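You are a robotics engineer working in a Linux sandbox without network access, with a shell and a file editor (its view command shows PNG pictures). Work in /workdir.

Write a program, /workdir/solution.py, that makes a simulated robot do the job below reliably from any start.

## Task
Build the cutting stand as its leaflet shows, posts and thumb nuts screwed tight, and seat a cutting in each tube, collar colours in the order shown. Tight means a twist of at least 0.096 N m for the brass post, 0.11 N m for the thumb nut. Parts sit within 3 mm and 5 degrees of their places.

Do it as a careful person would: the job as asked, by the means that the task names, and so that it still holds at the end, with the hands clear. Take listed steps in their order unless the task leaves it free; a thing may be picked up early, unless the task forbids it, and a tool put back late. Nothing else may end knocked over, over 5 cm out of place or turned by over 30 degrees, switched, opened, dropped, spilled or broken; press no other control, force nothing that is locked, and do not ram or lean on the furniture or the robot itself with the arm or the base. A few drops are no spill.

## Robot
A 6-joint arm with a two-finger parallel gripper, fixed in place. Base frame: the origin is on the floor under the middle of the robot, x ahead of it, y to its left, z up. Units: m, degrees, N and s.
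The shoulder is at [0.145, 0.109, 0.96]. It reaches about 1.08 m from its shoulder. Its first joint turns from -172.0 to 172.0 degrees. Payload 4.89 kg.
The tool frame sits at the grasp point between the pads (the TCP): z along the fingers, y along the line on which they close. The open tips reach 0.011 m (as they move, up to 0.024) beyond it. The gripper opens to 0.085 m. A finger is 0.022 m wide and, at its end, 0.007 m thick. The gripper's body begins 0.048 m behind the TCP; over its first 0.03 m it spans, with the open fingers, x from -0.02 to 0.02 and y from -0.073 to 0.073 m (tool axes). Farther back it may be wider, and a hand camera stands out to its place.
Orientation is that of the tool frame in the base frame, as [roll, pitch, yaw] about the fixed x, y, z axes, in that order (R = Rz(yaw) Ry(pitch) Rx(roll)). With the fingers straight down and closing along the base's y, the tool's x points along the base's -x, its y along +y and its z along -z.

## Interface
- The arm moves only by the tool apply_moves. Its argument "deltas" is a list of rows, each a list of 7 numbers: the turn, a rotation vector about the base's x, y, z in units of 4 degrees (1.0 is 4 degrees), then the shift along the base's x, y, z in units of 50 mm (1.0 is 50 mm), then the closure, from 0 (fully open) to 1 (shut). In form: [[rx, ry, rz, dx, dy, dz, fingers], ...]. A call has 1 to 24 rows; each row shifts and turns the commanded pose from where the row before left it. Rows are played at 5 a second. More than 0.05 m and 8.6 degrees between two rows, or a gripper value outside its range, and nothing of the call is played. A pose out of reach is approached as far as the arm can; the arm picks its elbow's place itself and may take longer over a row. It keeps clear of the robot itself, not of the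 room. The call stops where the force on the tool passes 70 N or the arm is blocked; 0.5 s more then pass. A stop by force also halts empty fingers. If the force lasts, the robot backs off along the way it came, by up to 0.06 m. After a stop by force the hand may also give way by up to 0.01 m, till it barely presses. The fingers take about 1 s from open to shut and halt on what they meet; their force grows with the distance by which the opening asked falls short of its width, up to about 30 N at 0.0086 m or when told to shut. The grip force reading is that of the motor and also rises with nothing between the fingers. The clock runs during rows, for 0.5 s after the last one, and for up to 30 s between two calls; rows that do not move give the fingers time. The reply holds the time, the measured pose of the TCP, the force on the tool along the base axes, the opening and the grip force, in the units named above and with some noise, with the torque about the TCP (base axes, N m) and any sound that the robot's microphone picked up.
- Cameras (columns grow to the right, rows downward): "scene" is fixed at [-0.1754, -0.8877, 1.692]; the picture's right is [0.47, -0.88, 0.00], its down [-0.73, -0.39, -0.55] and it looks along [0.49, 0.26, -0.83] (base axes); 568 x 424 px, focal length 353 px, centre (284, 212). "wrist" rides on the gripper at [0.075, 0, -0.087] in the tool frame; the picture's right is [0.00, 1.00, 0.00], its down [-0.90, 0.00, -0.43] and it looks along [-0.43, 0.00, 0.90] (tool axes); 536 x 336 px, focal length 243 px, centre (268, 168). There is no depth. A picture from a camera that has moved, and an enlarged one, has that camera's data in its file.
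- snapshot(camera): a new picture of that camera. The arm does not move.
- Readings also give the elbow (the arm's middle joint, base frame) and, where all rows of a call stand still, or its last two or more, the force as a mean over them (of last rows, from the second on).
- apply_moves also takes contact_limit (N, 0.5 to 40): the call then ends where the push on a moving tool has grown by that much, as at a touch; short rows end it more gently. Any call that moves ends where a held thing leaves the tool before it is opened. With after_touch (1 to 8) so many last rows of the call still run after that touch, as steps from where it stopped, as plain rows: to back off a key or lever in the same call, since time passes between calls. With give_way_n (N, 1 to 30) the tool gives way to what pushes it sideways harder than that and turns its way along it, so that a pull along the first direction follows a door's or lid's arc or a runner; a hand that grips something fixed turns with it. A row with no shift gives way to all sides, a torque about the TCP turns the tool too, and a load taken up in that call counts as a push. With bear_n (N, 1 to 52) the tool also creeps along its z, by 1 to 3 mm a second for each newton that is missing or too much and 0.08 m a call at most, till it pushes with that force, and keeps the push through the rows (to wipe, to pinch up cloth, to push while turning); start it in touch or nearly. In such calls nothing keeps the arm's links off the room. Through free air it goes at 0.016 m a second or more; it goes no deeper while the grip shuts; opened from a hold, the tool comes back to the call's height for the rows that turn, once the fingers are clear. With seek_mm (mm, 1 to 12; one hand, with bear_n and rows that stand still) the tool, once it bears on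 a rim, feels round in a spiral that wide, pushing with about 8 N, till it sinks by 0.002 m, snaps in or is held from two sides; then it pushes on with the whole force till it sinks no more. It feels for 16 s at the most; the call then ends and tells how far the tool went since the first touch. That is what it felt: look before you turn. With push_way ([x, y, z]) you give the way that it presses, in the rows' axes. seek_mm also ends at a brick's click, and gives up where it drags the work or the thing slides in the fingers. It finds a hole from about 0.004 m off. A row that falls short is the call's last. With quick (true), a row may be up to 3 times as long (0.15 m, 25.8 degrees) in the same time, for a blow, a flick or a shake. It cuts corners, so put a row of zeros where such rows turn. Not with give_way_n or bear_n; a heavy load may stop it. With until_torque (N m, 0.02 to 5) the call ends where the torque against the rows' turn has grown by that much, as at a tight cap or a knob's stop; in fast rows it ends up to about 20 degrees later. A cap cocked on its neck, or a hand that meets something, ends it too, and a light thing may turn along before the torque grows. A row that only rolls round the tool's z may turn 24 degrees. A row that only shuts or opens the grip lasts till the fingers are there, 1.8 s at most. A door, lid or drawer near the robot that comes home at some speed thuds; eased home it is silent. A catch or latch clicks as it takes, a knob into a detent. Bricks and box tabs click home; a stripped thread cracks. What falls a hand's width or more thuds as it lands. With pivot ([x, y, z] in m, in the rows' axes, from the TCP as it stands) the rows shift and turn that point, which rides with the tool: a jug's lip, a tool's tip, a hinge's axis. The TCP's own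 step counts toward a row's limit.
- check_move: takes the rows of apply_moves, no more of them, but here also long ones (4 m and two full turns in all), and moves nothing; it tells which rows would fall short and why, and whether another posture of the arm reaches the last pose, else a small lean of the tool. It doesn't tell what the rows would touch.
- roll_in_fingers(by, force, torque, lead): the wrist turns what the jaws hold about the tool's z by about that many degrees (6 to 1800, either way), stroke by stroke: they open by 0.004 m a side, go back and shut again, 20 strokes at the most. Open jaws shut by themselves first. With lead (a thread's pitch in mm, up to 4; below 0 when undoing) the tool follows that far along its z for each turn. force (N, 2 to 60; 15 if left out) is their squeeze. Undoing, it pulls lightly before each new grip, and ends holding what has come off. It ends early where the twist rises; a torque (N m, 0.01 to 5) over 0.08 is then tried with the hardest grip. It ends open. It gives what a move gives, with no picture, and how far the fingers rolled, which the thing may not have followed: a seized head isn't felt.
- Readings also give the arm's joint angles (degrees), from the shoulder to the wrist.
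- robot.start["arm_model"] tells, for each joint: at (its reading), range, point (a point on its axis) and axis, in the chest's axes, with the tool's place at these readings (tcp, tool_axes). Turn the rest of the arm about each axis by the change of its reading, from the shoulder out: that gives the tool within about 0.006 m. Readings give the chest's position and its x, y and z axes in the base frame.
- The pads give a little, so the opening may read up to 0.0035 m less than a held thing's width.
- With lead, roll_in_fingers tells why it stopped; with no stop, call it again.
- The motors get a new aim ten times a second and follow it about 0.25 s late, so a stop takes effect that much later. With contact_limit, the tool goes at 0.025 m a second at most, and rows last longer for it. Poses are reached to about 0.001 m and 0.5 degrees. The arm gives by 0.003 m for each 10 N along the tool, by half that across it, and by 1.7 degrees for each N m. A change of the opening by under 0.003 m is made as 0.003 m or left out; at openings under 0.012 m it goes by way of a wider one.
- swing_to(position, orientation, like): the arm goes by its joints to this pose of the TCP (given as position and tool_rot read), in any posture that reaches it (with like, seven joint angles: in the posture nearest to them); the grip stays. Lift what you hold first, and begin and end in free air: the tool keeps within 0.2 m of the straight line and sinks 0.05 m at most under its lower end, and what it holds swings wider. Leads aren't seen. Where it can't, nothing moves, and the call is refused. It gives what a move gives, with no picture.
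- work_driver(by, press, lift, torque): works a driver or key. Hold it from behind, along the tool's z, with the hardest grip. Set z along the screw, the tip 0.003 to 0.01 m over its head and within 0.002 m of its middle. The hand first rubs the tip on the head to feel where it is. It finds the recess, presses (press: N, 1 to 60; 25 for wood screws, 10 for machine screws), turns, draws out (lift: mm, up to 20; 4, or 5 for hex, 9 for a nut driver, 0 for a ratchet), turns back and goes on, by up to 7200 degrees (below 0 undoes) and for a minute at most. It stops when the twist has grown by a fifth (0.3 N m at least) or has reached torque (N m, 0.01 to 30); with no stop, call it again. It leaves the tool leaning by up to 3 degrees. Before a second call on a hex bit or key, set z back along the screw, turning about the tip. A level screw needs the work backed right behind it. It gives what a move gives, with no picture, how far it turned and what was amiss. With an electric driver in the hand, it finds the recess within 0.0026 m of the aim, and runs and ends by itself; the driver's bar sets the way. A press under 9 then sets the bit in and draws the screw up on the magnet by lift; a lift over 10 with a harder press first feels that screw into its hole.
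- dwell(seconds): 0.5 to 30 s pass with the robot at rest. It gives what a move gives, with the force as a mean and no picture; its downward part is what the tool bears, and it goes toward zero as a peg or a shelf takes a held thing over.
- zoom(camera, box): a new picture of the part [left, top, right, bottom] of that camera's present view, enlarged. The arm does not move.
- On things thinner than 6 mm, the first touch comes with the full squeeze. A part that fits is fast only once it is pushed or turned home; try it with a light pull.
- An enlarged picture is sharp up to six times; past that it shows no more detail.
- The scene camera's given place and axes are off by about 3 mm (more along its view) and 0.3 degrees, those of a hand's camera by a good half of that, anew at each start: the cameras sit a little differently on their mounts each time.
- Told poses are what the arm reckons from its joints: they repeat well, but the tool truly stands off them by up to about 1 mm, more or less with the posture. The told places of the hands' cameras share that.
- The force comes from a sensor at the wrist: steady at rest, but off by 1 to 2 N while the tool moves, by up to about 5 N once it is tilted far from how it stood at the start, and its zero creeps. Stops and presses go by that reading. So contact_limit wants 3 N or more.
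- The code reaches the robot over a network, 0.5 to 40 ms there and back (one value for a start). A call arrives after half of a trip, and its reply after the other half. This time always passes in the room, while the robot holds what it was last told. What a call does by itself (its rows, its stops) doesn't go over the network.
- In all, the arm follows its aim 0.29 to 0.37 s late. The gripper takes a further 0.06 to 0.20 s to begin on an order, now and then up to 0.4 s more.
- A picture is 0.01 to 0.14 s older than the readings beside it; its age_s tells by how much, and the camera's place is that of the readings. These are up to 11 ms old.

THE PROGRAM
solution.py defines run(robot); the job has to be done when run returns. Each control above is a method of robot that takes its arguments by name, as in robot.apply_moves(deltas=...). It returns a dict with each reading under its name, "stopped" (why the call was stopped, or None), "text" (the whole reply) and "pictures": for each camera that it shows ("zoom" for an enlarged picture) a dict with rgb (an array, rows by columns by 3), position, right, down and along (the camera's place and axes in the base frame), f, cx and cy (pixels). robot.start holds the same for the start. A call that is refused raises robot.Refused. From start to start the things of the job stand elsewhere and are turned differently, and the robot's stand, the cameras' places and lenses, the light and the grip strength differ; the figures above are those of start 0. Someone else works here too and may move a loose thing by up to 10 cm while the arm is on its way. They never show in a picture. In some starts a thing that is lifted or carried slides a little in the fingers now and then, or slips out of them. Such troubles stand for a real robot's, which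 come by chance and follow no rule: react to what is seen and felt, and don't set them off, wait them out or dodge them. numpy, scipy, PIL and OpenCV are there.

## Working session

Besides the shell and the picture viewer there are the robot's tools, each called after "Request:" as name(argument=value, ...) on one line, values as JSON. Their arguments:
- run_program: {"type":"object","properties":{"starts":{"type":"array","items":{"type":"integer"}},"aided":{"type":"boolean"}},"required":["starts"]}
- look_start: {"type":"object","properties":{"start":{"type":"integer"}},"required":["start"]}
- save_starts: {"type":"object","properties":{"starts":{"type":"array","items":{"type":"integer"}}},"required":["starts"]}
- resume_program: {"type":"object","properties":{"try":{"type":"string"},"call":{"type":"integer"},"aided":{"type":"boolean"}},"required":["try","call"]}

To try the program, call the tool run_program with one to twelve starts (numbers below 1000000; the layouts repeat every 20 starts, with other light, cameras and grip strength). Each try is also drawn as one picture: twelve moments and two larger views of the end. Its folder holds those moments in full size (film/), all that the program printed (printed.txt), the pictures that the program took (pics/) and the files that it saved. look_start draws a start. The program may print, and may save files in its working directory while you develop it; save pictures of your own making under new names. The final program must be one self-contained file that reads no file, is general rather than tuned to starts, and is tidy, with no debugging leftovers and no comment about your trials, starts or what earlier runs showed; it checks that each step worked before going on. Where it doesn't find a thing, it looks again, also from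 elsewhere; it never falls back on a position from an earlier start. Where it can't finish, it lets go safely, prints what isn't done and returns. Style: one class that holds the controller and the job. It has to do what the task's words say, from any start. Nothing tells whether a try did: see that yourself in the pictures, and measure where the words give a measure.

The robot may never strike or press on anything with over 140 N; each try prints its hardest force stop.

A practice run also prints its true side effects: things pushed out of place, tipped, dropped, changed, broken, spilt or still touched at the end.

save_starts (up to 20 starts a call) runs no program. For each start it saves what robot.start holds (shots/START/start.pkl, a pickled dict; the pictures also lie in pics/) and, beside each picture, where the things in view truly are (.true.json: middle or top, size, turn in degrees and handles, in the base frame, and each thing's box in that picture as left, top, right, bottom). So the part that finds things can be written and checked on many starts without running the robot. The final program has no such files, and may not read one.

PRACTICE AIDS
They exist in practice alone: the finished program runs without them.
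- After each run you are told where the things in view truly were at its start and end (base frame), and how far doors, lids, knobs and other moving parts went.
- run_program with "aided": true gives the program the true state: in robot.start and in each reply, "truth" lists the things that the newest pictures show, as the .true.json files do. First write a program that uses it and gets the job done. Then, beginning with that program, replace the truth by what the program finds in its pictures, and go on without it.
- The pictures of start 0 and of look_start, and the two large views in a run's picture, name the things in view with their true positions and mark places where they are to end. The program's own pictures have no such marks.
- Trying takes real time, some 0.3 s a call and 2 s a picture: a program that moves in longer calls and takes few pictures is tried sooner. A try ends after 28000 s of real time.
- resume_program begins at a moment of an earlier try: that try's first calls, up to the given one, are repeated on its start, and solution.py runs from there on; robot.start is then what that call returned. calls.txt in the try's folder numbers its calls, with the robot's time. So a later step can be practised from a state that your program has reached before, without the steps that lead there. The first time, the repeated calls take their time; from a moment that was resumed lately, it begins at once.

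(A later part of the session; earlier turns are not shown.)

```bash
cd /workdir && ls && wc -l vis.py job.py hooks.py && cat vis.py
```

```text
an.py
data.py
dv.py
e1.py
e2.py
e3.py
e4.py
e5.py
e6.py
errs.pkl
geo.py
hooks.py
job.py
job_old.py
lib0.py
m1.py
m2.py
mont.py
montage.py
pics
q1.py
q2.py
q3.py
q4.py
q5.py
q6.py
reach.py
runs
shots
solution.py
start0
t1.py
t2.py
t3.py
t3b.py
t4.py
t5.py
t6.py
t7.py
view
vis.py
vis_old.py
  323 vis.py
  777 job.py
   66 hooks.py
 1166 total
from collections import namedtuple
from dataclasses import make_dataclass
from itertools import permutations, product

import cv2
import numpy as np
from scipy.ndimage import map_coordinates, maximum_filter
from scipy.optimize import least_squares
from scipy.spatial.transform import Rotation

UP = np.array([0.0, 0.0, 1.0])
TABLE = 0.75

def unit(v):
    return v / (np.linalg.norm(v, axis=-1, keepdims=True) + 1e-12)


def spin(axis, degrees):
    return Rotation.from_euler(axis, degrees, degrees=True).as_matrix()


def bearing(v):
    return float(np.degrees(np.arctan2(v[1], v[0])))


def wrap(degrees):
    return (degrees + 180) % 360 - 180


class Pose(namedtuple("Pose", "p R")):
    """A place and an orientation."""

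    def at(self, *point):
        return self.p + self.R @ np.array(point, float)

    def times(self, other):
        return Pose(self.at(*other.p), self.R @ other.R)

    def inverse(self):
        return Pose(-self.R.T @ self.p, self.R.T)

    def nudged(self, change):
        """Shifted along and turned (rad) about its own axes."""
        return self.times(Pose(change[:3], Rotation.from_rotvec(change[3:]).as_matrix()))

    def turned(self, degrees):
        return Pose(self.p, self.R @ spin("z", degrees))

    def raised(self, height):
        return Pose(self.p + height * UP, self.R)

    @property
    def yaw(self):
        return bearing(self.R[:, 0])


def arc(radius, z, start=-180, end=180, x=0.0, count=16):
    a = np.radians(start + (np.arange(count) + 0.5) * (end - start) / count)
    c, s, o = np.cos(a), np.sin(a), np.zeros(count)
    return np.c_[x + radius * c, radius * s, z + o, -s, c, o]


def stroke(a, b, count):
    a, b = np.array(a, float), np.array(b, float)
    along = (np.arange(count)[:, None] + 0.5) / count
    return np.c_[a + along * (b - a), np.tile(unit(b - a), (count, 1))]


def flanks(radius, low, high, count):
    return np.vstack([stroke((0, y, low), (0, y, high), count) for y in (-radius, radius)])


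def slab(length, width):
    x, y, m = length / 2, width / 2, 0.008
    return np.vstack([arc(0.0143, 0, x=k * 0.05) for k in range(-2, 3)]
                     + [stroke((m - x, s * y, 0), (x - m, s * y, 0), 24) for s in (-1, 1)]
                     + [stroke((s * x, m - y, 0), (s * x, y - m, 0), 8) for s in (-1, 1)])


Shape = namedtuple("Shape", "edges round")
BASE = Shape(slab(0.31, 0.075), False)
RAIL = Shape(slab(0.31, 0.044), False)
HOLE = Shape(arc(0.0143, 0), False)
POST = Shape(np.vstack([flanks(0.009, 0.004, 0.066, 14), arc(0.009, 0, -70, 70, count=8),
                        arc(0.009, 0.07, -140, 140, count=12), flanks(0.003, 0.076, 0.089, 4)]), True)
NUT = Shape(np.vstack([arc(0.012, 0.016, count=24), arc(0.0127, 0.0058, -70, 70, count=10)]), True)
TUBE = Shape(np.vstack([flanks(0.0135, 0.035, 0.1, 12), arc(0.0135, 0.105, count=24)]), True)
LEAFLET = Shape(np.vstack([stroke((-0.205, y, 0), (0.205, y, 0), 20) for y in (0, 0.297)]
                          + [stroke((x, 0.005, 0), (x, 0.292, 0), 20) for x in (-0.21, 0.21)]), False)
COLLAR = Shape(np.vstack([flanks(0.015, 0.001, 0.011, 3), arc(0.015, 0, -85, 85, count=14),
                          arc(0.0148, 0.012, count=24)]), True)
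SQUEEZED_COLLAR = Shape(COLLAR.edges * (1, 0.85, 1, 1, 0.85, 1), True)


def outline(shape, places, turn, eye):
    """Edge points and their directions for a shape at one or many places, as seen from eye."""
    places = np.asarray(places)[..., None, :]
    if not shape.round:
        points = places + shape.edges[:, :3] @ turn.T
        return points, np.broadcast_to(shape.edges[:, 3:] @ turn.T, points.shape)
    axis = turn[:, 2]
    side = unit(np.cross(axis, eye - places))
    front = np.cross(side, axis)
    e = shape.edges[..., None]
    return (places + e[:, 0] * front + e[:, 1] * side + e[:, 2] * axis,
            e[:, 3] * front + e[:, 4] * side + e[:, 5] * axis)


def fingertip(width):
    return float(np.interp(width, [0.03, 0.045, 0.06, 0.085], [0.024, 0.022, 0.019, 0.011]))


def camera_pose(picture):
    u, _, vt = np.linalg.svd([picture["right"], picture["down"], picture["along"]])
    return Pose(np.array(picture["position"], float), (u @ vt).T)


def hidden(points, eye, box):
    """Which of the points lie behind the box, a pose with two opposite corners, as seen from eye."""
    pose, corners = box
    crossings = (np.array(corners) - pose.inverse().at(*eye))[:, None] / ((points - eye) @ pose.R + 1e-12)
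    enter, leave = crossings.min(0).max(1), crossings.max(0).min(1)
    return (enter < leave) & (enter < 0.995) & (leave > 0)


class View:
    """A picture with its camera, which has the pose mount in the frame of its carrier."""

    def __init__(self, picture, carrier, mount, width=None):
        self.rgb = picture["rgb"]
        self.tone = np.sqrt(self.rgb.astype(np.float32) + 4)
        self.light = cv2.GaussianBlur((self.rgb.astype(np.float32) / 255) ** 2.2 + 0.002, (0, 0), 0.8)
        self.f, self.centre = picture["f"], np.array([picture["cx"], picture["cy"]]) - 0.5
        self.carrier = carrier
        self.remount(mount)
        self.clear = np.zeros(self.rgb.shape[:2], np.uint8)
        self.clear[3:-3, 3:-3] = 1
        if width is not None:
            self.hide_fingers(carrier, width)

    def remount(self, mount):
        self.mount = mount
        self.eye, self.axes = self.carrier.times(mount)

    def hide_fingers(self, hand, width):
        y, z = width / 2 - 0.0005, fingertip(width) + 0.002
        solids = [[(0.012, y, z), (0.012, y + 0.014, z), (0.016, y, -0.048), (0.016, y + 0.03, z - 0.036)],
                  [(0.02, y, z - 0.044), (0.016, y + 0.032, z - 0.032), (0.02, y, -0.07), (0.02, 0.085, -0.062)],
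                  [(0.022, 0, -0.055), (0.022, 0.04, -0.055), (0.035, 0, -0.07)]]
        for solid, side in product(solids, (-1, 1)):
            corners = [hand.at(s * a, side * b, c) for a, b, c in solid for s in (-1, 1)]
            pixels = np.clip(self.project(np.array(corners)), -2e4, 2e4)
            cv2.fillConvexPoly(self.clear, cv2.convexHull(pixels.astype(np.int32)), 0)

    def project(self, points):
        q = (points - self.eye) @ self.axes
        return self.centre + self.f * q[..., :2] / np.maximum(q[..., 2:], 1e-3)

    def normals(self, points, tangents, pixels):
        return unit(self.project(points + 1e-4 * tangents) - pixels)[..., ::-1] * [1, -1]

    def hit(self, pixels, point, normal=UP):
        rays = np.concatenate([(pixels - self.centre) / self.f, np.ones_like(pixels[..., :1])], -1) @ self.axes.T
        return self.eye + rays * (((point - self.eye) @ normal) / (rays @ normal))[..., None]

    def sample(self, image, pixels):
        grid = np.clip(pixels, -9, 9999).astype(np.float32).reshape(-1, pixels.shape[-2], 2)
        values = cv2.remap(image, grid, None, cv2.INTER_LINEAR)
        return values.reshape(pixels.shape[:-1] + image.shape[2:])

    def shows(self, pixels):
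        return self.sample(self.clear, pixels) > 0

    def scale(self, point):
        """Pixels to the metre at this point."""
        return self.f / np.linalg.norm(point - self.eye)

    def grain(self, blur):
        """The direction of the picture's edges at twice its angle, of length 1 for a clear edge."""
        tone = cv2.GaussianBlur(self.tone, (0, 0), blur)
        gy, gx = np.gradient(tone, axis=(0, 1))
        xx, yy, xy = (gx * gx).sum(2), (gy * gy).sum(2), (gx * gy).sum(2)
        return np.dstack([xx - yy, 2 * xy]) / (xx + yy + (0.2 / blur) ** 2)[..., None]

    def edges_near(self, points, tangents, reach):
        """The strongest edge across each outline point: its pixel, normal and weight."""
        pixels = self.project(points)
        normals = self.normals(points, tangents, pixels)
        span = max(2.0, reach * self.scale(points.mean(0)))
        steps = np.arange(-np.ceil(span) - 1, np.ceil(span) + 1.1, 0.5)
        line = pixels[:, None] + steps[:, None] * normals[:, None]
        sideways = normals[:, None, ::-1] * [1, -1]
        profile = np.mean([self.sample(self.light, line + k * sideways) for k in (-1.5, 0, 1.5)], 0)
        profile = 3.6 * profile / (profile.mean(1, keepdims=True) + 0.002) ** 0.77
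        rise, steps = np.linalg.norm(profile[:, 2:] - profile[:, :-2], axis=2), steps[1:-1]
        peaks = np.zeros_like(rise, bool)
        peaks[:, 1:-1] = (rise[:, 1:-1] >= rise[:, 2:]) & (rise[:, 1:-1] > rise[:, :-2])
        best = np.clip(np.argmax(rise * peaks * np.exp(-0.5 * (steps / span) ** 2), 1), 1, len(steps) - 2)
        a, b, c = (rise[np.arange(len(points)), best + k] for k in (-1, 0, 1))
        offset = steps[best] + 0.25 * np.clip((a - c) / np.minimum(a - 2 * b + c, -1e-6), -2, 2)
        found = pixels + offset[:, None] * normals
        usable = self.shows(pixels) & self.shows(found) & (b > 0.12) & (b >= np.maximum(a, c))
        return found, normals, usable * np.minimum(b / 0.5, 1)


def likeness(views, shape, places, turn, blur):
    """How well the shape's outline lies on edges in the views (at most 1), for each of the places."""
    total, seen = np.zeros(len(places)), np.zeros(len(places))
    for view in views:
        middle = places + turn @ shape.edges[:, :3].mean(0)
        height, width = view.clear.shape
        inside = np.flatnonzero((np.abs(view.project(middle) / [width, height] - 0.5) < 0.7).all(1))
        if not len(inside):
            continue
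        grain = view.grain(max(0.7, blur * view.scale(middle[inside].mean(0))))
        for batch in np.array_split(inside, 1 + len(inside) // 4000):
            points, tangents = outline(shape, places[batch], turn, view.eye)
            pixels = view.project(points)
            n, g, shown = view.normals(points, tangents, pixels), view.sample(grain, pixels), view.shows(pixels)
            match = g[..., 0] * (n[..., 0] ** 2 - n[..., 1] ** 2) + g[..., 1] * 2 * n[..., 0] * n[..., 1]
            total[batch] += (match * shown).mean(1)
            seen[batch] += shown.mean(1)
    return total / np.maximum(seen, 0.4 * min(len(views), 3))


def rating(views, shape, pose):
    return float(likeness(views, shape, pose.p[None], pose.R, 0.0005)[0])


def ranked(views, shape, poses):
    return sorted(((rating(views, shape, pose), pose) for pose in poses), key=lambda item: -item[0])


def floor_grid(centre, radius, step):
    offsets = np.arange(-round(radius / step), round(radius / step) + 1) * step
    x, y = np.meshgrid(offsets, offsets, indexing="ij")
    return centre + np.dstack([x, y, 0 * x])


def summits(scores, spacing, count):
    tops = np.argwhere((scores == maximum_filter(scores, 2 * spacing + 1)) & (scores > 0))
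    return [tuple(i) for i in sorted(tops, key=lambda i: -scores[tuple(i)])[:count]]


def fit(views, shape, pose, slack, reaches=(0.003, 0.0015, 0.0008, 0.0005), mount=(0,) * 6):
    """Move the pose till the outline lies on edges.

    slack is the expected error along and about the pose's axes (m, rad). mount is the same for the
    camera's seat, and the views are left corrected by what is found for it.
    """
    slack = np.r_[slack, mount]
    free, seat = np.flatnonzero(slack), views[0].mount

    def moved(x):
        change = np.zeros(12)
        change[free] = x * slack[free]
        for view in views if any(mount) else ():
            view.remount(seat.nudged(change[6:]))
        return pose.nudged(change[:6])

    x = np.zeros(len(free))
    for reach in reaches:
        now = moved(x)
        found = [v.edges_near(*outline(shape, *now, v.eye), reach) for v in views]

        def misfit(y):
            trial = moved(y)
            return np.concatenate([((v.project(outline(shape, *trial, v.eye)[0]) - q) * n).sum(1) * w
                                   for v, (q, n, w) in zip(views, found)] + [0.5 * y])

        x = least_squares(misfit, x, loss="cauchy", f_scale=max(0.5, 600 * reach), max_nfev=12).x
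    return moved(x)


def find_slabs(views, shape, centre, radius, count=3, step=0.003):
    """The likeliest level poses of a slab with five holes, the best first."""
    grid = floor_grid(centre, radius, step)
    holes = likeness(views, HOLE, grid.reshape(-1, 3), np.eye(3), step / 2).reshape(grid.shape[:2])
    yaws = np.arange(0, 180, 1.5)
    rows = np.array([sum(cv2.warpAffine(holes, np.c_[np.eye(2), k * 0.05 / step * spin("z", yaw)[1::-1, 0]],
                                        holes.shape) for k in range(-2, 3)) for yaw in yaws])
    poses = [fit(views, shape, Pose(grid[i], spin("z", yaws[rows[:, i[0], i[1]].argmax()])),
                 (0.01, 0.01, 0.003, 0, 0, 0.05), (0.005, 0.003, 0.0015))
             for i in summits(rows.max(0), 8, count + 2)]
    return ranked(views, shape, poses)[:count]


def find_upright(views, shape, centre, radius, count, step=0.002):
    """The likeliest places of an upright round part, the best first."""
    grid = floor_grid(centre, radius, step)
    scores = likeness(views, shape, grid.reshape(-1, 3), np.eye(3), step / 2).reshape(grid.shape[:2])
    poses = [fit(views, shape, Pose(grid[i], np.eye(3)), (0.003, 0.003, 0, 0, 0, 0), (step, step / 2, 0.0006))
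             for i in summits(scores, int(0.012 / step), count + 2)]
    return ranked(views, shape, poses)[:count]


def find_turned(views, shape, centre, radius, step, turns, slack, count):
    """The likeliest poses of a shape that may have any of these orientations, the best first."""
    grid = floor_grid(centre, radius, step)
    scores = np.array([likeness(views, shape, grid.reshape(-1, 3), turn, step / 2).reshape(grid.shape[:2])
                       for turn in turns])
    poses = [fit(views, shape, Pose(grid[i, j], turns[k]), slack, (step, step / 2, step / 4, step / 8))
             for k, i, j in summits(scores, 2, count)]
    return ranked(views, shape, poses)


def find_leaflet(views, base):
    """The likeliest pose of a leaflet that leans near the base: x along its foot, y up the sheet."""
    turns = [spin("z", bearing(base.p) - 90 + yaw) @ spin("x", 60) for yaw in range(-60, 61, 4)]
    return find_turned(views, LEAFLET, np.r_[base.p[:2], TABLE + 0.004], 0.42, 0.012, turns,
                       (0.01, 0.003, 0.01, 0.02, 0.05, 0.03), 8)[0]


def colours(views, points):
    """The linear colours that the views show at these points."""
    pixels = [view.project(points)[None] for view in views]
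    return np.vstack([view.sample(view.light, q)[view.shows(q)] for view, q in zip(views, pixels)])


def tint(colour, white):
    """A colour without its brightness and without the cast of the light."""
    colour = (colour / white) ** (1 / 2.2)
    return colour / (colour.max(-1, keepdims=True) + 1e-9)
```

```bash
cd /workdir && sed -n 1,520p job.py
```

```text
DOWN = np.diag([-1.0, 1.0, -1.0])
CLEAR = TABLE + 0.185
STUDS = (-0.141, 0.141)
WELLS = (-0.1, -0.05, 0.0, 0.05, 0.1)
TINTS = {"yellow": (1, 0.85, 0.36), "white": (1, 0.97, 0.96), "red": (1, 0.43, 0.4), "blue": (0.52, 0.65, 1),
         "orange": (1, 0.58, 0.3), "brass": (1, 0.7, 0.24)}
COLLARS = ("yellow", "white", "red", "blue", "orange")
TIGHT = 0.135
IN_PLACE = 0.0025

# Lengths in m. half: of the part's length and breadth; rest: height of its origin over the base's top as
# laid out; seat: the same when built; tips, low, high: heights of the fingertips in a grip and of the part's
# ends over the origin; entry: how far it goes into its place; thread: how much of that is screwed;
# lift: how far up it is free of its holder; slide: how far it can slide down and still be held.
Kind = make_dataclass("Kind", "name shape skin width half rest seat tips low high entry thread lift slide".split(),
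                      eq=False)
POSTS = Kind("post", POST, stroke((0.009, 0, 0.01), (0.009, 0, 0.06), 12),
             0.018, (0.009, 0.009), 0.002, 0.0, 0.04, 0.0, 0.091, 0.012, 0.004, 0.03, 0.05)
NUTS = Kind("thumb nut", NUT, np.vstack([arc(0.008, 0.016), arc(0.013, 0.01, -60, 60)]),
            0.026, (0.013, 0.013), 0.002, 0.082, 0.004, 0.0, 0.016, 0.009, 0.006, 0.03, 0.011)
RAILS = Kind("rail", RAIL, None,
             0.044, (0.155, 0.022), 0.022, 0.082, -0.017, -0.012, 0.0, 0.021, 0.0, 0.03, 0.016)
TUBES = Kind("tube", TUBE, None,
             0.027, (0.0135, 0.0135), 0.002, -0.008, 0.092, 0.0, 0.105, 0.09, 0.0, 0.115, 0.012)
CUTTINGS = Kind("cutting", COLLAR, np.vstack([arc(0.015, 0.0065, -70, 70), arc(0.012, 0.013, -90, 90)]),
                0.03, (0.015, 0.03), 0.077, 0.097, 0.002, -0.066, 0.055, 0.066, 0.0, 0.13, 0.008)
Step = namedtuple("Step", "kind x colour")
HAND = np.array([(0, y, z) for y in (-0.04, 0.04) for z in (0.02,)] + [(0, y, -0.05) for y in (-0.075, 0.075)]
                + list(product((0.06, 0.1), (-0.03, 0.03), (-0.07, -0.11)))
                + list(product((-0.045, 0.045), (-0.045, 0.045), (-0.09, -0.18))))


class Unfinished(Exception):
    """A step could not be done."""


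class Slipped(Exception):
    """The held part has moved in the fingers or left them."""


def tool(heading, lean=0.0):
    """The hand with its camera looking along heading and its fingers leaning that way from straight down."""
    return spin("z", heading) @ spin("y", -lean) @ DOWN


def closure(width):
    return float(np.clip(1 - width / 0.085, 0, 1))


def bounds(kind):
    return (-kind.half[0], -kind.half[1], kind.low), (*kind.half, kind.high)


def title(step):
    return f"{step.colour or ''} {step.kind.name} at {1000 * step.x:+.0f} mm".strip()


class StandBuilder:
    """Drives the arm and builds the cutting stand."""

    def __init__(self, robot):
        self.robot = robot
        self.reply = dict(robot.start)
        self.fingers = 0.0
        self.lens = robot.start["pictures"]["wrist"]
        self.mount = self.hand.inverse().times(camera_pose(self.lens))
        self.root = robot.start["chest position"] + np.array(robot.start["arm_model"]["point"][0])
        self.base = self.leaflet = self.white = self.middle = self.row = self.held = self.source = None
        self.survey_views, self.stock, self.surveys, self.misses = [], {}, 0, 0
        self.steps, self.built = [], []

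    # The arm

    def call(self, control, **arguments):
        self.reply.update(getattr(self.robot, control)(**arguments))
        if self.held and control == "apply_moves" and "left the tool" in (self.reply["stopped"] or ""):
            raise Slipped
        return self.reply["stopped"]

    @property
    def hand(self):
        return Pose(np.array(self.reply["position"]), spin("xyz", self.reply["tool_rot"]))

    def azimuth(self, point):
        return bearing(point - self.root)

    def posture(self, hand):
        """How much reach (m) is left at this pose, and the angle of the wrist's last joint."""
        wrist = hand.at(0, 0, -0.242) - self.root
        swing = bearing(wrist) - np.degrees(np.arcsin(0.134 / max(np.hypot(*wrist[:2]), 0.2)))
        across = spin("z", swing)[:, 1]
        link = unit(np.cross(hand.R[:, 2], across))
        roll = np.degrees(np.arctan2(hand.R[:, 2] @ np.cross(hand.R[:, 0], link), -link @ hand.R[:, 0]))
        return 0.811 - np.linalg.norm(wrist - 0.1 * link - 0.134 * across), roll

    def load(self):
        """The corners of the hand and of what it holds, in the hand's frame."""
        if self.held is None:
            return HAND
        kind, inside = self.held
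        return np.vstack([HAND, [inside.at(*corner) for corner in product(*zip(*bounds(kind)))]])

    def room(self, hand):
        """How far the hand and its load are from coming too near the leaflet."""
        if self.leaflet is None:
            return 1.0
        q = (hand.p + self.load() @ hand.R.T - self.leaflet.p) @ self.leaflet.R
        gap = np.c_[np.abs(q[:, 0]) - 0.21, q[:, 1] - 0.3, q[:, 2]]
        return float(np.linalg.norm(np.maximum(gap, 0), axis=1).min() + min(gap.max(1).min(), 0)) - 0.012

    def feasible(self, hand):
        reach, roll = self.posture(hand)
        return reach > 0 and abs(roll) < 168 and self.room(hand) > 0

    def play(self, poses, rest=0, **options):
        """Send the hand through these poses in straight pieces; tells why it stopped, if it did."""
        rows, before = [], self.hand
        for pose in poses:
            turn = Rotation.from_matrix(pose.R @ before.R.T).as_rotvec(degrees=True)
            shift = pose.p - before.p
            count = int(max(np.linalg.norm(shift) / (0.005 if options else 0.042), np.linalg.norm(turn) / 8.2)) + 1
            rows += [[*(turn / count / 4), *(shift / count / 0.05), self.fingers]] * count
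            before = pose
        rows = np.array(rows + [[0] * 6 + [self.fingers]] * rest, float).tolist()
        for first in range(0, len(rows), 24):
            if self.call("apply_moves", deltas=rows[first:first + 24], **options):
                break
        return self.reply["stopped"]

    def shift(self, vector, **options):
        return self.play([Pose(self.hand.p + vector, self.hand.R)], **options)

    def settle(self, goal):
        """Go to the goal and work off what the joints' friction leaves of the way."""
        self.play([goal])
        for _ in range(3):
            hand = self.hand
            turn = Rotation.from_matrix(goal.R @ hand.R.T)
            if np.linalg.norm((goal.p - hand.p)[:2]) < 0.0006 and np.degrees(turn.magnitude()) < 0.4:
                break
            self.play([Pose(hand.p + 0.7 * (goal.p - hand.p), (turn ** 0.7).as_matrix() @ hand.R)])

    def cruise(self, turn):
        """The height at which the hand and its load pass over everything but the leaflet."""
        return CLEAR - min((self.load() @ turn.T)[:, 2].min(), -0.024)

    def travel(self, goal, rest=0):
        """Go up, across and down to the goal, within reach and clear of the leaflet."""
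        ends = []
        for pose in (self.hand, goal):
            angles = Rotation.from_matrix(pose.R @ DOWN).as_euler("ZYX", degrees=True)
            middle = self.azimuth(pose.p) - 10 - self.posture(pose)[1]
            angles[0] = middle + wrap(angles[0] - middle)
            ends.append(np.r_[pose.p, angles])
        high = [np.r_[end[:2], max(end[2], self.cruise(spin("ZYX", end[3:]) @ DOWN)), end[3:]] for end in ends]
        path = []
        for a, b in zip([ends[0]] + high, high + [ends[1]]):
            count = int(np.ceil(max(np.linalg.norm((b - a)[:3]) / 0.04, np.linalg.norm((b - a)[3:]) / 8)))
            path += [self.eased(Pose(q[:3], spin("ZYX", q[3:]) @ DOWN)) for q in np.linspace(a, b, count + 1)[1:]]
        if self.play(path[:-1] + [goal], rest):
            raise Unfinished("the arm was stopped on its way: " + str(self.reply["stopped"]))

    def eased(self, hand):
        """The pose, drawn toward the robot as far as reach and the leaflet demand."""
        step = 0.004 * unit((self.root - hand.p) * [1, 1, 0])
        for _ in range(60):
            if self.posture(hand)[0] > -0.002 and self.room(hand) > -0.002:
                break
            hand = Pose(hand.p + step, hand.R)
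        return hand

    def grip(self, width):
        self.fingers = closure(width)
        for _ in range(3):
            if not self.play([], 1):
                break
        return self.reply["grip_width"]

    # The eyes

    def picture(self, point, half):
        """A picture by the hand's camera, enlarged to show half (m) above and below the point."""
        x, y, z = self.hand.times(self.mount).inverse().at(*point)
        size, scale = np.array(self.lens["rgb"].shape[1::-1], float), self.lens["f"] / max(z, 0.01)
        extent = size / 2 * np.clip(2 * half * scale / size[1], 1 / 6, 1)
        middle = np.clip([self.lens["cx"] + scale * x, self.lens["cy"] + scale * y], extent, size - extent)
        self.call("zoom", camera="wrist", box=[*(middle - extent).tolist(), *(middle + extent).tolist()])
        return View(self.reply["pictures"]["zoom"], self.hand, self.mount, self.reply["grip_width"])

    def viewpoint(self, point, heading, distance, slant):
        """A pose from which the camera sees the point along heading, at least this slanted; or None."""
        for extra in range(0, 41, 4):
            turn = tool(heading, max(slant + extra - 16, 0))
            sight = tool(heading, slant + extra)[:, 2]
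            hand = Pose(point - distance * sight - turn @ self.mount.p, turn)
            hand = Pose(hand.p + sight * min(0, (self.cruise(turn) - hand.p[2]) / sight[2]), turn)
            if self.feasible(hand) and self.room(hand) > 0.02:
                return hand
        return None

    def look(self, point, headings, distance, slant, half, count=1):
        """Pictures of the point along the first few of these headings that the arm can take."""
        views = []
        for heading in headings:
            hand = self.viewpoint(point, heading, distance, slant)
            if hand is not None and len(views) < count:
                self.travel(hand, 2)
                views.append(self.picture(point, half))
        return views

    def survey(self):
        """Look over the whole work area, each time from other places."""
        skew = (15, -20, 35)[self.surveys % 3]
        self.surveys += 1
        self.survey_views, self.stock = [], {}
        for radius, way in ((0.56, 1), (0.78, -1)):
            for offset in (-27 * way, 0, 27 * way):
                azimuth = self.azimuth(self.middle) + offset
                point = self.root * [1, 1, 0] + spin("z", azimuth)[:, 0] * radius + (TABLE + 0.04) * UP
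                self.survey_views += self.look(point, (azimuth + way * skew, azimuth), 0.42, 18, 1)

    def shade(self, views, kind, pose):
        """For each named colour, the share of the part's skin that has it."""
        skin = Shape(kind.skin, True)
        seen = np.vstack([colours([view], outline(skin, *pose, view.eye)[0]) for view in views])
        tints = tint(seen, self.white)
        return {name: np.sum(np.linalg.norm(tints - value, axis=1) < 0.19) / max(len(tints), 1)
                for name, value in TINTS.items()}

    def has_colour(self, views, kind, pose, colour):
        if kind.skin is None:
            return True
        shares = self.shade(views, kind, pose)
        if kind is CUTTINGS:
            return shares[colour] > 0.2 and colour == max(COLLARS, key=shares.get)
        return shares["brass"] > 0.3

    def search(self, views, kind, centre, radius, colour=None, step=0.002):
        """The upright parts of this kind that the views show around the centre, the clearest first."""
        if kind is RAILS:
            found = find_slabs(views, RAIL, centre, radius)
        else:
            found = find_upright(views, kind.shape, centre, radius, 3 + int(25 * radius), step)
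        return [(score, pose) for score, pose in found if score > 0.4 and self.has_colour(views, kind, pose, colour)]

    def on_stand(self, point):
        return bool(np.all(np.abs(self.base.inverse().at(*point)[:2]) < (0.16, 0.04)))

    # The base and the leaflet

    def find_base(self):
        """Find the leaflet and the base, and find out from the base how the hand's camera truly sits."""
        scene = self.robot.start["pictures"]["scene"]
        scene = View(scene, camera_pose(scene), Pose(np.zeros(3), np.eye(3)))
        self.middle = scene.hit(scene.centre, TABLE * UP)
        for _ in range(4):
            self.survey()
            for _, guess in find_slabs(self.survey_views, BASE, self.middle + 0.021 * UP, 0.55, 2):
                score, leaflet = find_leaflet(self.survey_views[3:], guess)
                self.note("leaflet", score, leaflet)
                if score > 0.6:
                    self.leaflet = leaflet
                    if self.measure_base(guess):
                        return
                    break
        raise Unfinished("the base and its leaflet were not found")

    def measure_base(self, guess):
        azimuth = self.azimuth(guess.p)
        views = self.look(guess.p, azimuth + np.array([140, 70]), 0.3, 8, 0.17, 2)
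        views += self.look(guess.p, [azimuth], 0.3, 45, 0.17)
        views += self.look(guess.p, azimuth - np.array([70, 140]), 0.3, 8, 0.17, 2)
        views += self.look(guess.p, [azimuth], 0.45, 15, 0.17)
        pose = find_slabs(views, BASE, guess.p, 0.2)[0][1]
        self.fingers = closure(0.05)
        for heading in (None, pose.yaw, pose.yaw + 180):
            if heading is not None:
                hand = Pose(pose.raised(0.06).p, tool(heading))
                if not self.feasible(hand):
                    continue
                self.travel(hand, 2)
                views.append(self.picture(pose.p, 1))
            pose = fit(views, BASE, pose, (0.005, 0.005, 0.005, 0, 0, 0.02), (0.006, 0.004, 0.002, 0.001, 0.0006),
                       (0.002, 0.002, 0.002, 0.004, 0.004, 0.004))
            self.note("base", min(rating([view], BASE, pose) for view in views), pose, views[0].mount.p * 1000)
            if min(rating([view], BASE, pose) for view in views) < 0.5:
                return False
        self.base, self.mount = pose, views[0].mount
        for view in self.survey_views:
            view.remount(self.mount)
        spots = [pose.at(x, y, 0) for x in np.linspace(-0.12, 0.12, 13) for y in (-0.026, 0.026)]
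        self.white = np.median(colours(views, np.array(spots)), 0)
        return True

    def find_front(self):
        """Turn the base's frame so that its nameplate is on the side of negative y."""
        for distance in (0.3, 0.36):
            for base in sorted((self.base, self.base.turned(180)),
                               key=lambda pose: -pose.R[:, 1] @ (pose.p - self.root)):
                for view in self.look(base.at(0, -0.0375, -0.011), base.yaw + np.array([90, 65, 115]), distance, 35, 0.06):
                    plate, beside = (colours([view], np.array([base.at(s * x, -0.038, z) for x in xs for s in (-1, 1)
                                                               for z in (-0.008, -0.011, -0.014)]))
                                     for xs in (np.linspace(0.002, 0.03, 8), np.linspace(0.048, 0.07, 8)))
                    if min(len(plate), len(beside)) < 10:
                        continue
                    blue = tint(np.median(plate, 0), np.median(beside, 0))[2]
                    self.note("plate", blue)
                    if blue < 0.75 or blue > 0.92:
                        self.base = base if blue < 0.75 else base.turned(180)
                        return
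        raise Unfinished("the nameplate was not made out")

    def read_order(self):
        """The collar colours, from left to right as the leaflet's last two drawings show them."""
        spots = np.array([[(x + 0.0137 * k + dx, y - 0.00194 * k + dy, 0) for x, y in ((-0.0776, 0.0752), (0.0229, 0.081))
                           for dx in (-0.0025, 0.0025) for dy in (-0.001, 0.001)] for k in range(5)])
        wanted = np.array([TINTS[name] for name in COLLARS])
        for skew, slant in ((0, 48), (-15, 40), (15, 40)):
            for view in self.look(self.leaflet.at(0, 0.08, 0), self.leaflet.yaw + 90 + skew + np.array([0, -25, 25]),
                                  0.38, slant, 0.075):
                costs = dict.fromkeys(permutations(range(5)), np.inf)
                for dx, dy in product(np.arange(-0.005, 0.0051, 0.001), np.arange(-0.007, 0.0071, 0.001)):
                    pixels = view.project(self.leaflet.p + (spots + (dx, dy, 0)) @ self.leaflet.R.T)
                    tints = tint(view.sample(view.light, pixels), self.white)
                    misses = np.linalg.norm(tints[:, :, None] - wanted, axis=3).mean(1)
                    for order in costs:
                        costs[order] = min(costs[order], misses[range(5), order].mean())
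                best, second = sorted(costs, key=costs.get)[:2]
                self.note("order", [COLLARS[i] for i in best], costs[best], costs[second])
                if costs[best] < 0.15 and costs[second] > costs[best] + 0.025:
                    return [COLLARS[i] for i in best]
        raise Unfinished("the order of the collars could not be read from the leaflet")

    def seat(self, step):
        return Pose(self.base.at(step.x, 0, step.kind.seat), self.base.R)

    def stand_shape(self, base, view):
        """The edges of the stand as built so far that the view would show, in the base's frame."""
        edges, boxes = [BASE.edges], []
        for kind, x, _ in self.built:
            top = {POSTS.name: arc(0.009, 0.07), RAILS.name: RAIL.edges, NUTS.name: arc(0.012, 0.016)}.get(kind.name)
            if top is not None:
                edges.append(top + (x, 0, kind.seat, 0, 0, 0))
            low, high = bounds(kind)
            low, high = (*low[:2], max(low[2], -0.012)), (*high[:2], 0.068 if kind is POSTS else high[2])
            boxes.append((Pose(base.at(x, 0, kind.seat), base.R), (low, high)))
        if self.held:
            boxes.append((view.carrier.times(self.held[1]), bounds(self.held[0])))
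        edges = np.vstack(edges)
        points = base.p + edges[:, :3] @ base.R.T
        shown = view.shows(view.project(points)[None])[0]
        for box in boxes:
            shown &= ~hidden(points, view.eye, box)
        return Shape(edges[shown], False)

    def check_stand(self):
        """Look at the stand from its side, follow it if it has been moved, and return the view."""
        for attempt, aside in enumerate((0, 0, 0.11, -0.11, 0.11, -0.11)):
            across = sorted(self.base.yaw + np.array([90, -90]), key=lambda h: abs(wrap(h - self.azimuth(self.base.p))))
            headings = np.roll([*across, self.azimuth(self.base.p)], -(attempt // 4))
            for view in self.look(self.base.at(aside, 0, 0.04), headings, 0.34 if attempt else 0.28, 14,
                                  1 if attempt else 0.12):
                guesses = [self.base]
                if attempt:
                    turns = [self.base.turned(yaw).R for yaw in range(-36, 37, 3)]
                    guesses += [pose for _, pose in find_turned([view], self.stand_shape(self.base, view), self.base.p,
                                                                0.13, 0.004, turns, (0.005, 0.005, 0, 0, 0, 0.03), 4)]
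                rated = []
                for pose in guesses:
                    shape = self.stand_shape(pose, view)
                    if len(shape.edges) > 25:
                        pose = fit([view], shape, pose, (0.003, 0.003, 0, 0, 0, 0.02))
                        rated.append((rating([view], shape, pose), len(shape.edges), pose))
                score, count, pose = max(rated, key=lambda item: item[0], default=(0, 0, None))
                self.note("stand", score, count, pose)
                if score > 0.6:
                    self.base = pose
                    return view
        raise Unfinished("the stand is no longer to be seen")

    def comfort(self, base):
        """The least margin of reach or of room over the poses that building on this base takes."""
        hands = [Pose(base.at(x, 0, z), tool(heading)) for x in STUDS for z in (0.064, 0.135) for heading in range(0, 360, 30)]
        hands += [Pose(base.at(x, 0, 0.258), tool(base.yaw + 90)) for x in WELLS]
        return min(min(self.posture(hand)[0], self.room(hand)) for hand in hands)

    def free_table(self, points):
        """Whether the survey shows bare table, or the base itself, at all these points."""
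        for point in points:
            if not self.on_stand(point):
                seen = colours(self.survey_views, point[None]) / self.white
                if not len(seen) or np.median(seen.max(1)) > 0.4:
                    return False
        return True

    def bring_base_within_reach(self):
        """Slide the base by the least that lets the hand work upright over all of it."""
        if self.comfort(self.base) > 0:
            return
        rim = np.r_[BASE.edges[80::3, :3] * (1.03, 1.15, 1)] - 0.021 * UP
        options = []
        for distance, way, turn in product(np.arange(0, 0.046, 0.015), range(-60, 61, 20), range(-24, 25, 4)):
            pose = Pose(self.base.p - distance * spin("z", self.azimuth(self.base.p) + way)[:, 0],
                        spin("z", turn) @ self.base.R)
            options.append((distance + abs(turn) / 600 - 10 * min(self.comfort(pose) - 0.004, 0), pose))
        goal = next((pose for _, pose in sorted(options, key=lambda item: item[0])
                     if self.free_table(pose.p + rim @ pose.R.T)), self.base)
        self.note("slide", self.comfort(self.base), self.comfort(goal), self.base, goal)
        self.check_stand()
        holds = [Pose(np.array([x, 0, 0.002]), tool(heading, lean)) for x in (0, -0.04, 0.04) for lean in (0, 15)
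                 for heading in (0, 180)]
        for hold in holds:
            start = self.base.times(hold)
            if all(self.feasible(hand) for hand in (start, start.raised(0.03), goal.times(hold))):
                self.fingers = 0.0
                self.travel(start.raised(0.03))
                self.settle(start.raised(0.025))
                if not self.shift(-0.025 * UP, contact_limit=5) and self.grip(0) > 0.07:
                    self.play([goal.times(hold)])
                    self.base = self.hand.times(hold.inverse())
                    self.base = Pose(np.r_[self.base.p[:2], goal.p[2]], spin("z", self.base.yaw))
                self.grip(0.085)
                self.shift(0.03 * UP)
                break
        self.check_stand()

    # Taking a part

    def candidates(self, kind, colour):
        """Where the last survey shows such parts, the nearest first."""
        key = kind.name, colour
        if key not in self.stock:
            centre = np.r_[self.middle[:2], self.base.p[2] + kind.rest]
            found = [item for item in self.search(self.survey_views, kind, centre, 0.55, colour, 0.003)
                     if not self.on_stand(item[1].p)]
            self.note("stock", key, [(round(score, 2), pose.p) for score, pose in found])
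            wanted = 1 if colour else sum(step.kind is kind and step not in self.built for step in self.steps)
            self.stock[key] = sorted((pose for _, pose in found[:wanted]),
                                     key=lambda pose: np.linalg.norm(pose.p - self.root))
            self.stock[key] += [pose for _, pose in found[wanted:wanted + 2]]
        return self.stock[key]

    def find_row(self):
        """The way that the row of cuttings runs, away from the robot; their leaves stand across it."""
        for _ in range(3):
            places = np.array([pose.p for colour in COLLARS for pose in self.candidates(CUTTINGS, colour)[:1]])
            for a, b in permutations(places, 2):
                way = unit(b - a)
                if way @ (a - self.root) > 0 and np.sum(np.abs(np.cross(places - a, way)[:, 2]) < 0.006) > 3:
                    inline = places[np.abs(np.cross(places - a, way)[:, 2]) < 0.006]
                    line = np.linalg.svd(inline - inline.mean(0))[2][0]
                    self.row = bearing(line * np.sign(line @ way))
                    return
            self.survey()
        raise Unfinished("the row of cuttings was not found")

    def grasps(self, kind, pose):
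        """The poses in which the hand may take the part, the plainest first."""
        azimuth = self.azimuth(pose.p)
        if kind is RAILS:
            ways = [(pose.yaw + flip, sign * lean, x) for lean in range(0, 36, 5)
                    for x in (0, -0.025, 0.025, -0.05, 0.05) for flip, sign in product((180, 0), (1, -1))]
        elif kind is CUTTINGS:
            over = self.base.at(0, 0, kind.seat + 0.1)
            flips = sorted((90, -90), key=lambda flip: abs(self.posture(Pose(over, tool(self.base.yaw + flip)))[1]))
            ways = [(pose.yaw + flip, 0, 0) for flip in flips]
        else:
            ways = [(azimuth + (0, 60, -60)[self.misses % 3], 0, 0)]
            ways += [(azimuth + flip, lean * sign, 0) for lean in range(0, 31, 4) for flip, sign in ((0, 1), (150, -1))]
        for heading, lean, x in ways:
            turn = tool(heading, lean)
            tips = pose.at(x, 0, kind.tips + 0.011 * abs(turn[2, 0]))
            hand = Pose(tips - 0.024 * turn[:, 2], turn)
            if self.feasible(hand) and self.feasible(hand.raised(max(kind.lift, kind.high - kind.tips + 0.012))):
                yield hand

    def refine(self, views, kind, pose):
        slack = (0.003, 0.003, 0, 0, 0, 0.02 * (kind is RAILS))
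        pose = fit(views, kind.shape, pose, slack)
        return rating(views[-1:], kind.shape, pose), pose

    def close_up(self, kind, pose):
        return self.picture(pose.at(0, 0, kind.high / 2), 0.17 if kind is RAILS else 0.052)

    def take(self, kind, guess, colour):
        """Look closely at the part, close the fingers on it and lift it; tells whether they hold it."""
        azimuth = self.azimuth(guess.p)
        self.fingers = closure(kind.width + (0.012 if kind is CUTTINGS else 0.02))
        headings = guess.yaw + np.array([0, 180, 90, -90]) if kind is CUTTINGS else (azimuth + 50, azimuth)
        views = self.look(guess.p + kind.high / 2 * UP, headings, 0.22, 22, 0.17 if kind is RAILS else 0.06)
        found = self.search(views, kind, guess.p, 0.2 if kind is RAILS else 0.026, colour) if views else []
        self.note("close", kind, *(found[0] if found else ()))
        if not found:
            return False
        seen = found[0][1] if kind is RAILS else Pose(found[0][1].p, guess.R)
        hand, drop = next(self.grasps(kind, seen), None), kind.high - kind.tips + 0.01
        if hand is None:
            return False
        self.travel(hand.raised(drop), 2)
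        score, pose = self.refine(views + [self.close_up(kind, seen)], kind, seen)
        self.note("over", kind, score, pose)
        if score < 0.4:
            return False
        hand = pose.times(seen.inverse().times(hand))
        self.settle(hand.raised(drop))
        if self.shift((hand.p[2] - self.hand.p[2]) * UP, contact_limit=5):
            self.misses += 1
            self.shift(drop * UP)
            return False
        self.settle(hand)
        inside = self.hand.inverse().times(pose)
        width = self.grip(0.024 if kind is CUTTINGS else 0)
        self.note("grip", kind, width, self.reply["finger_force"], self.reply["ft_force"])
        if not -0.007 * (kind is CUTTINGS) - 0.003 < width - kind.width < 0.003:
            self.misses += 1
            self.let_go(kind)
            return False
        self.held, self.source = (kind, Pose(inside.p * [1, 0, 1], inside.R)), pose
```

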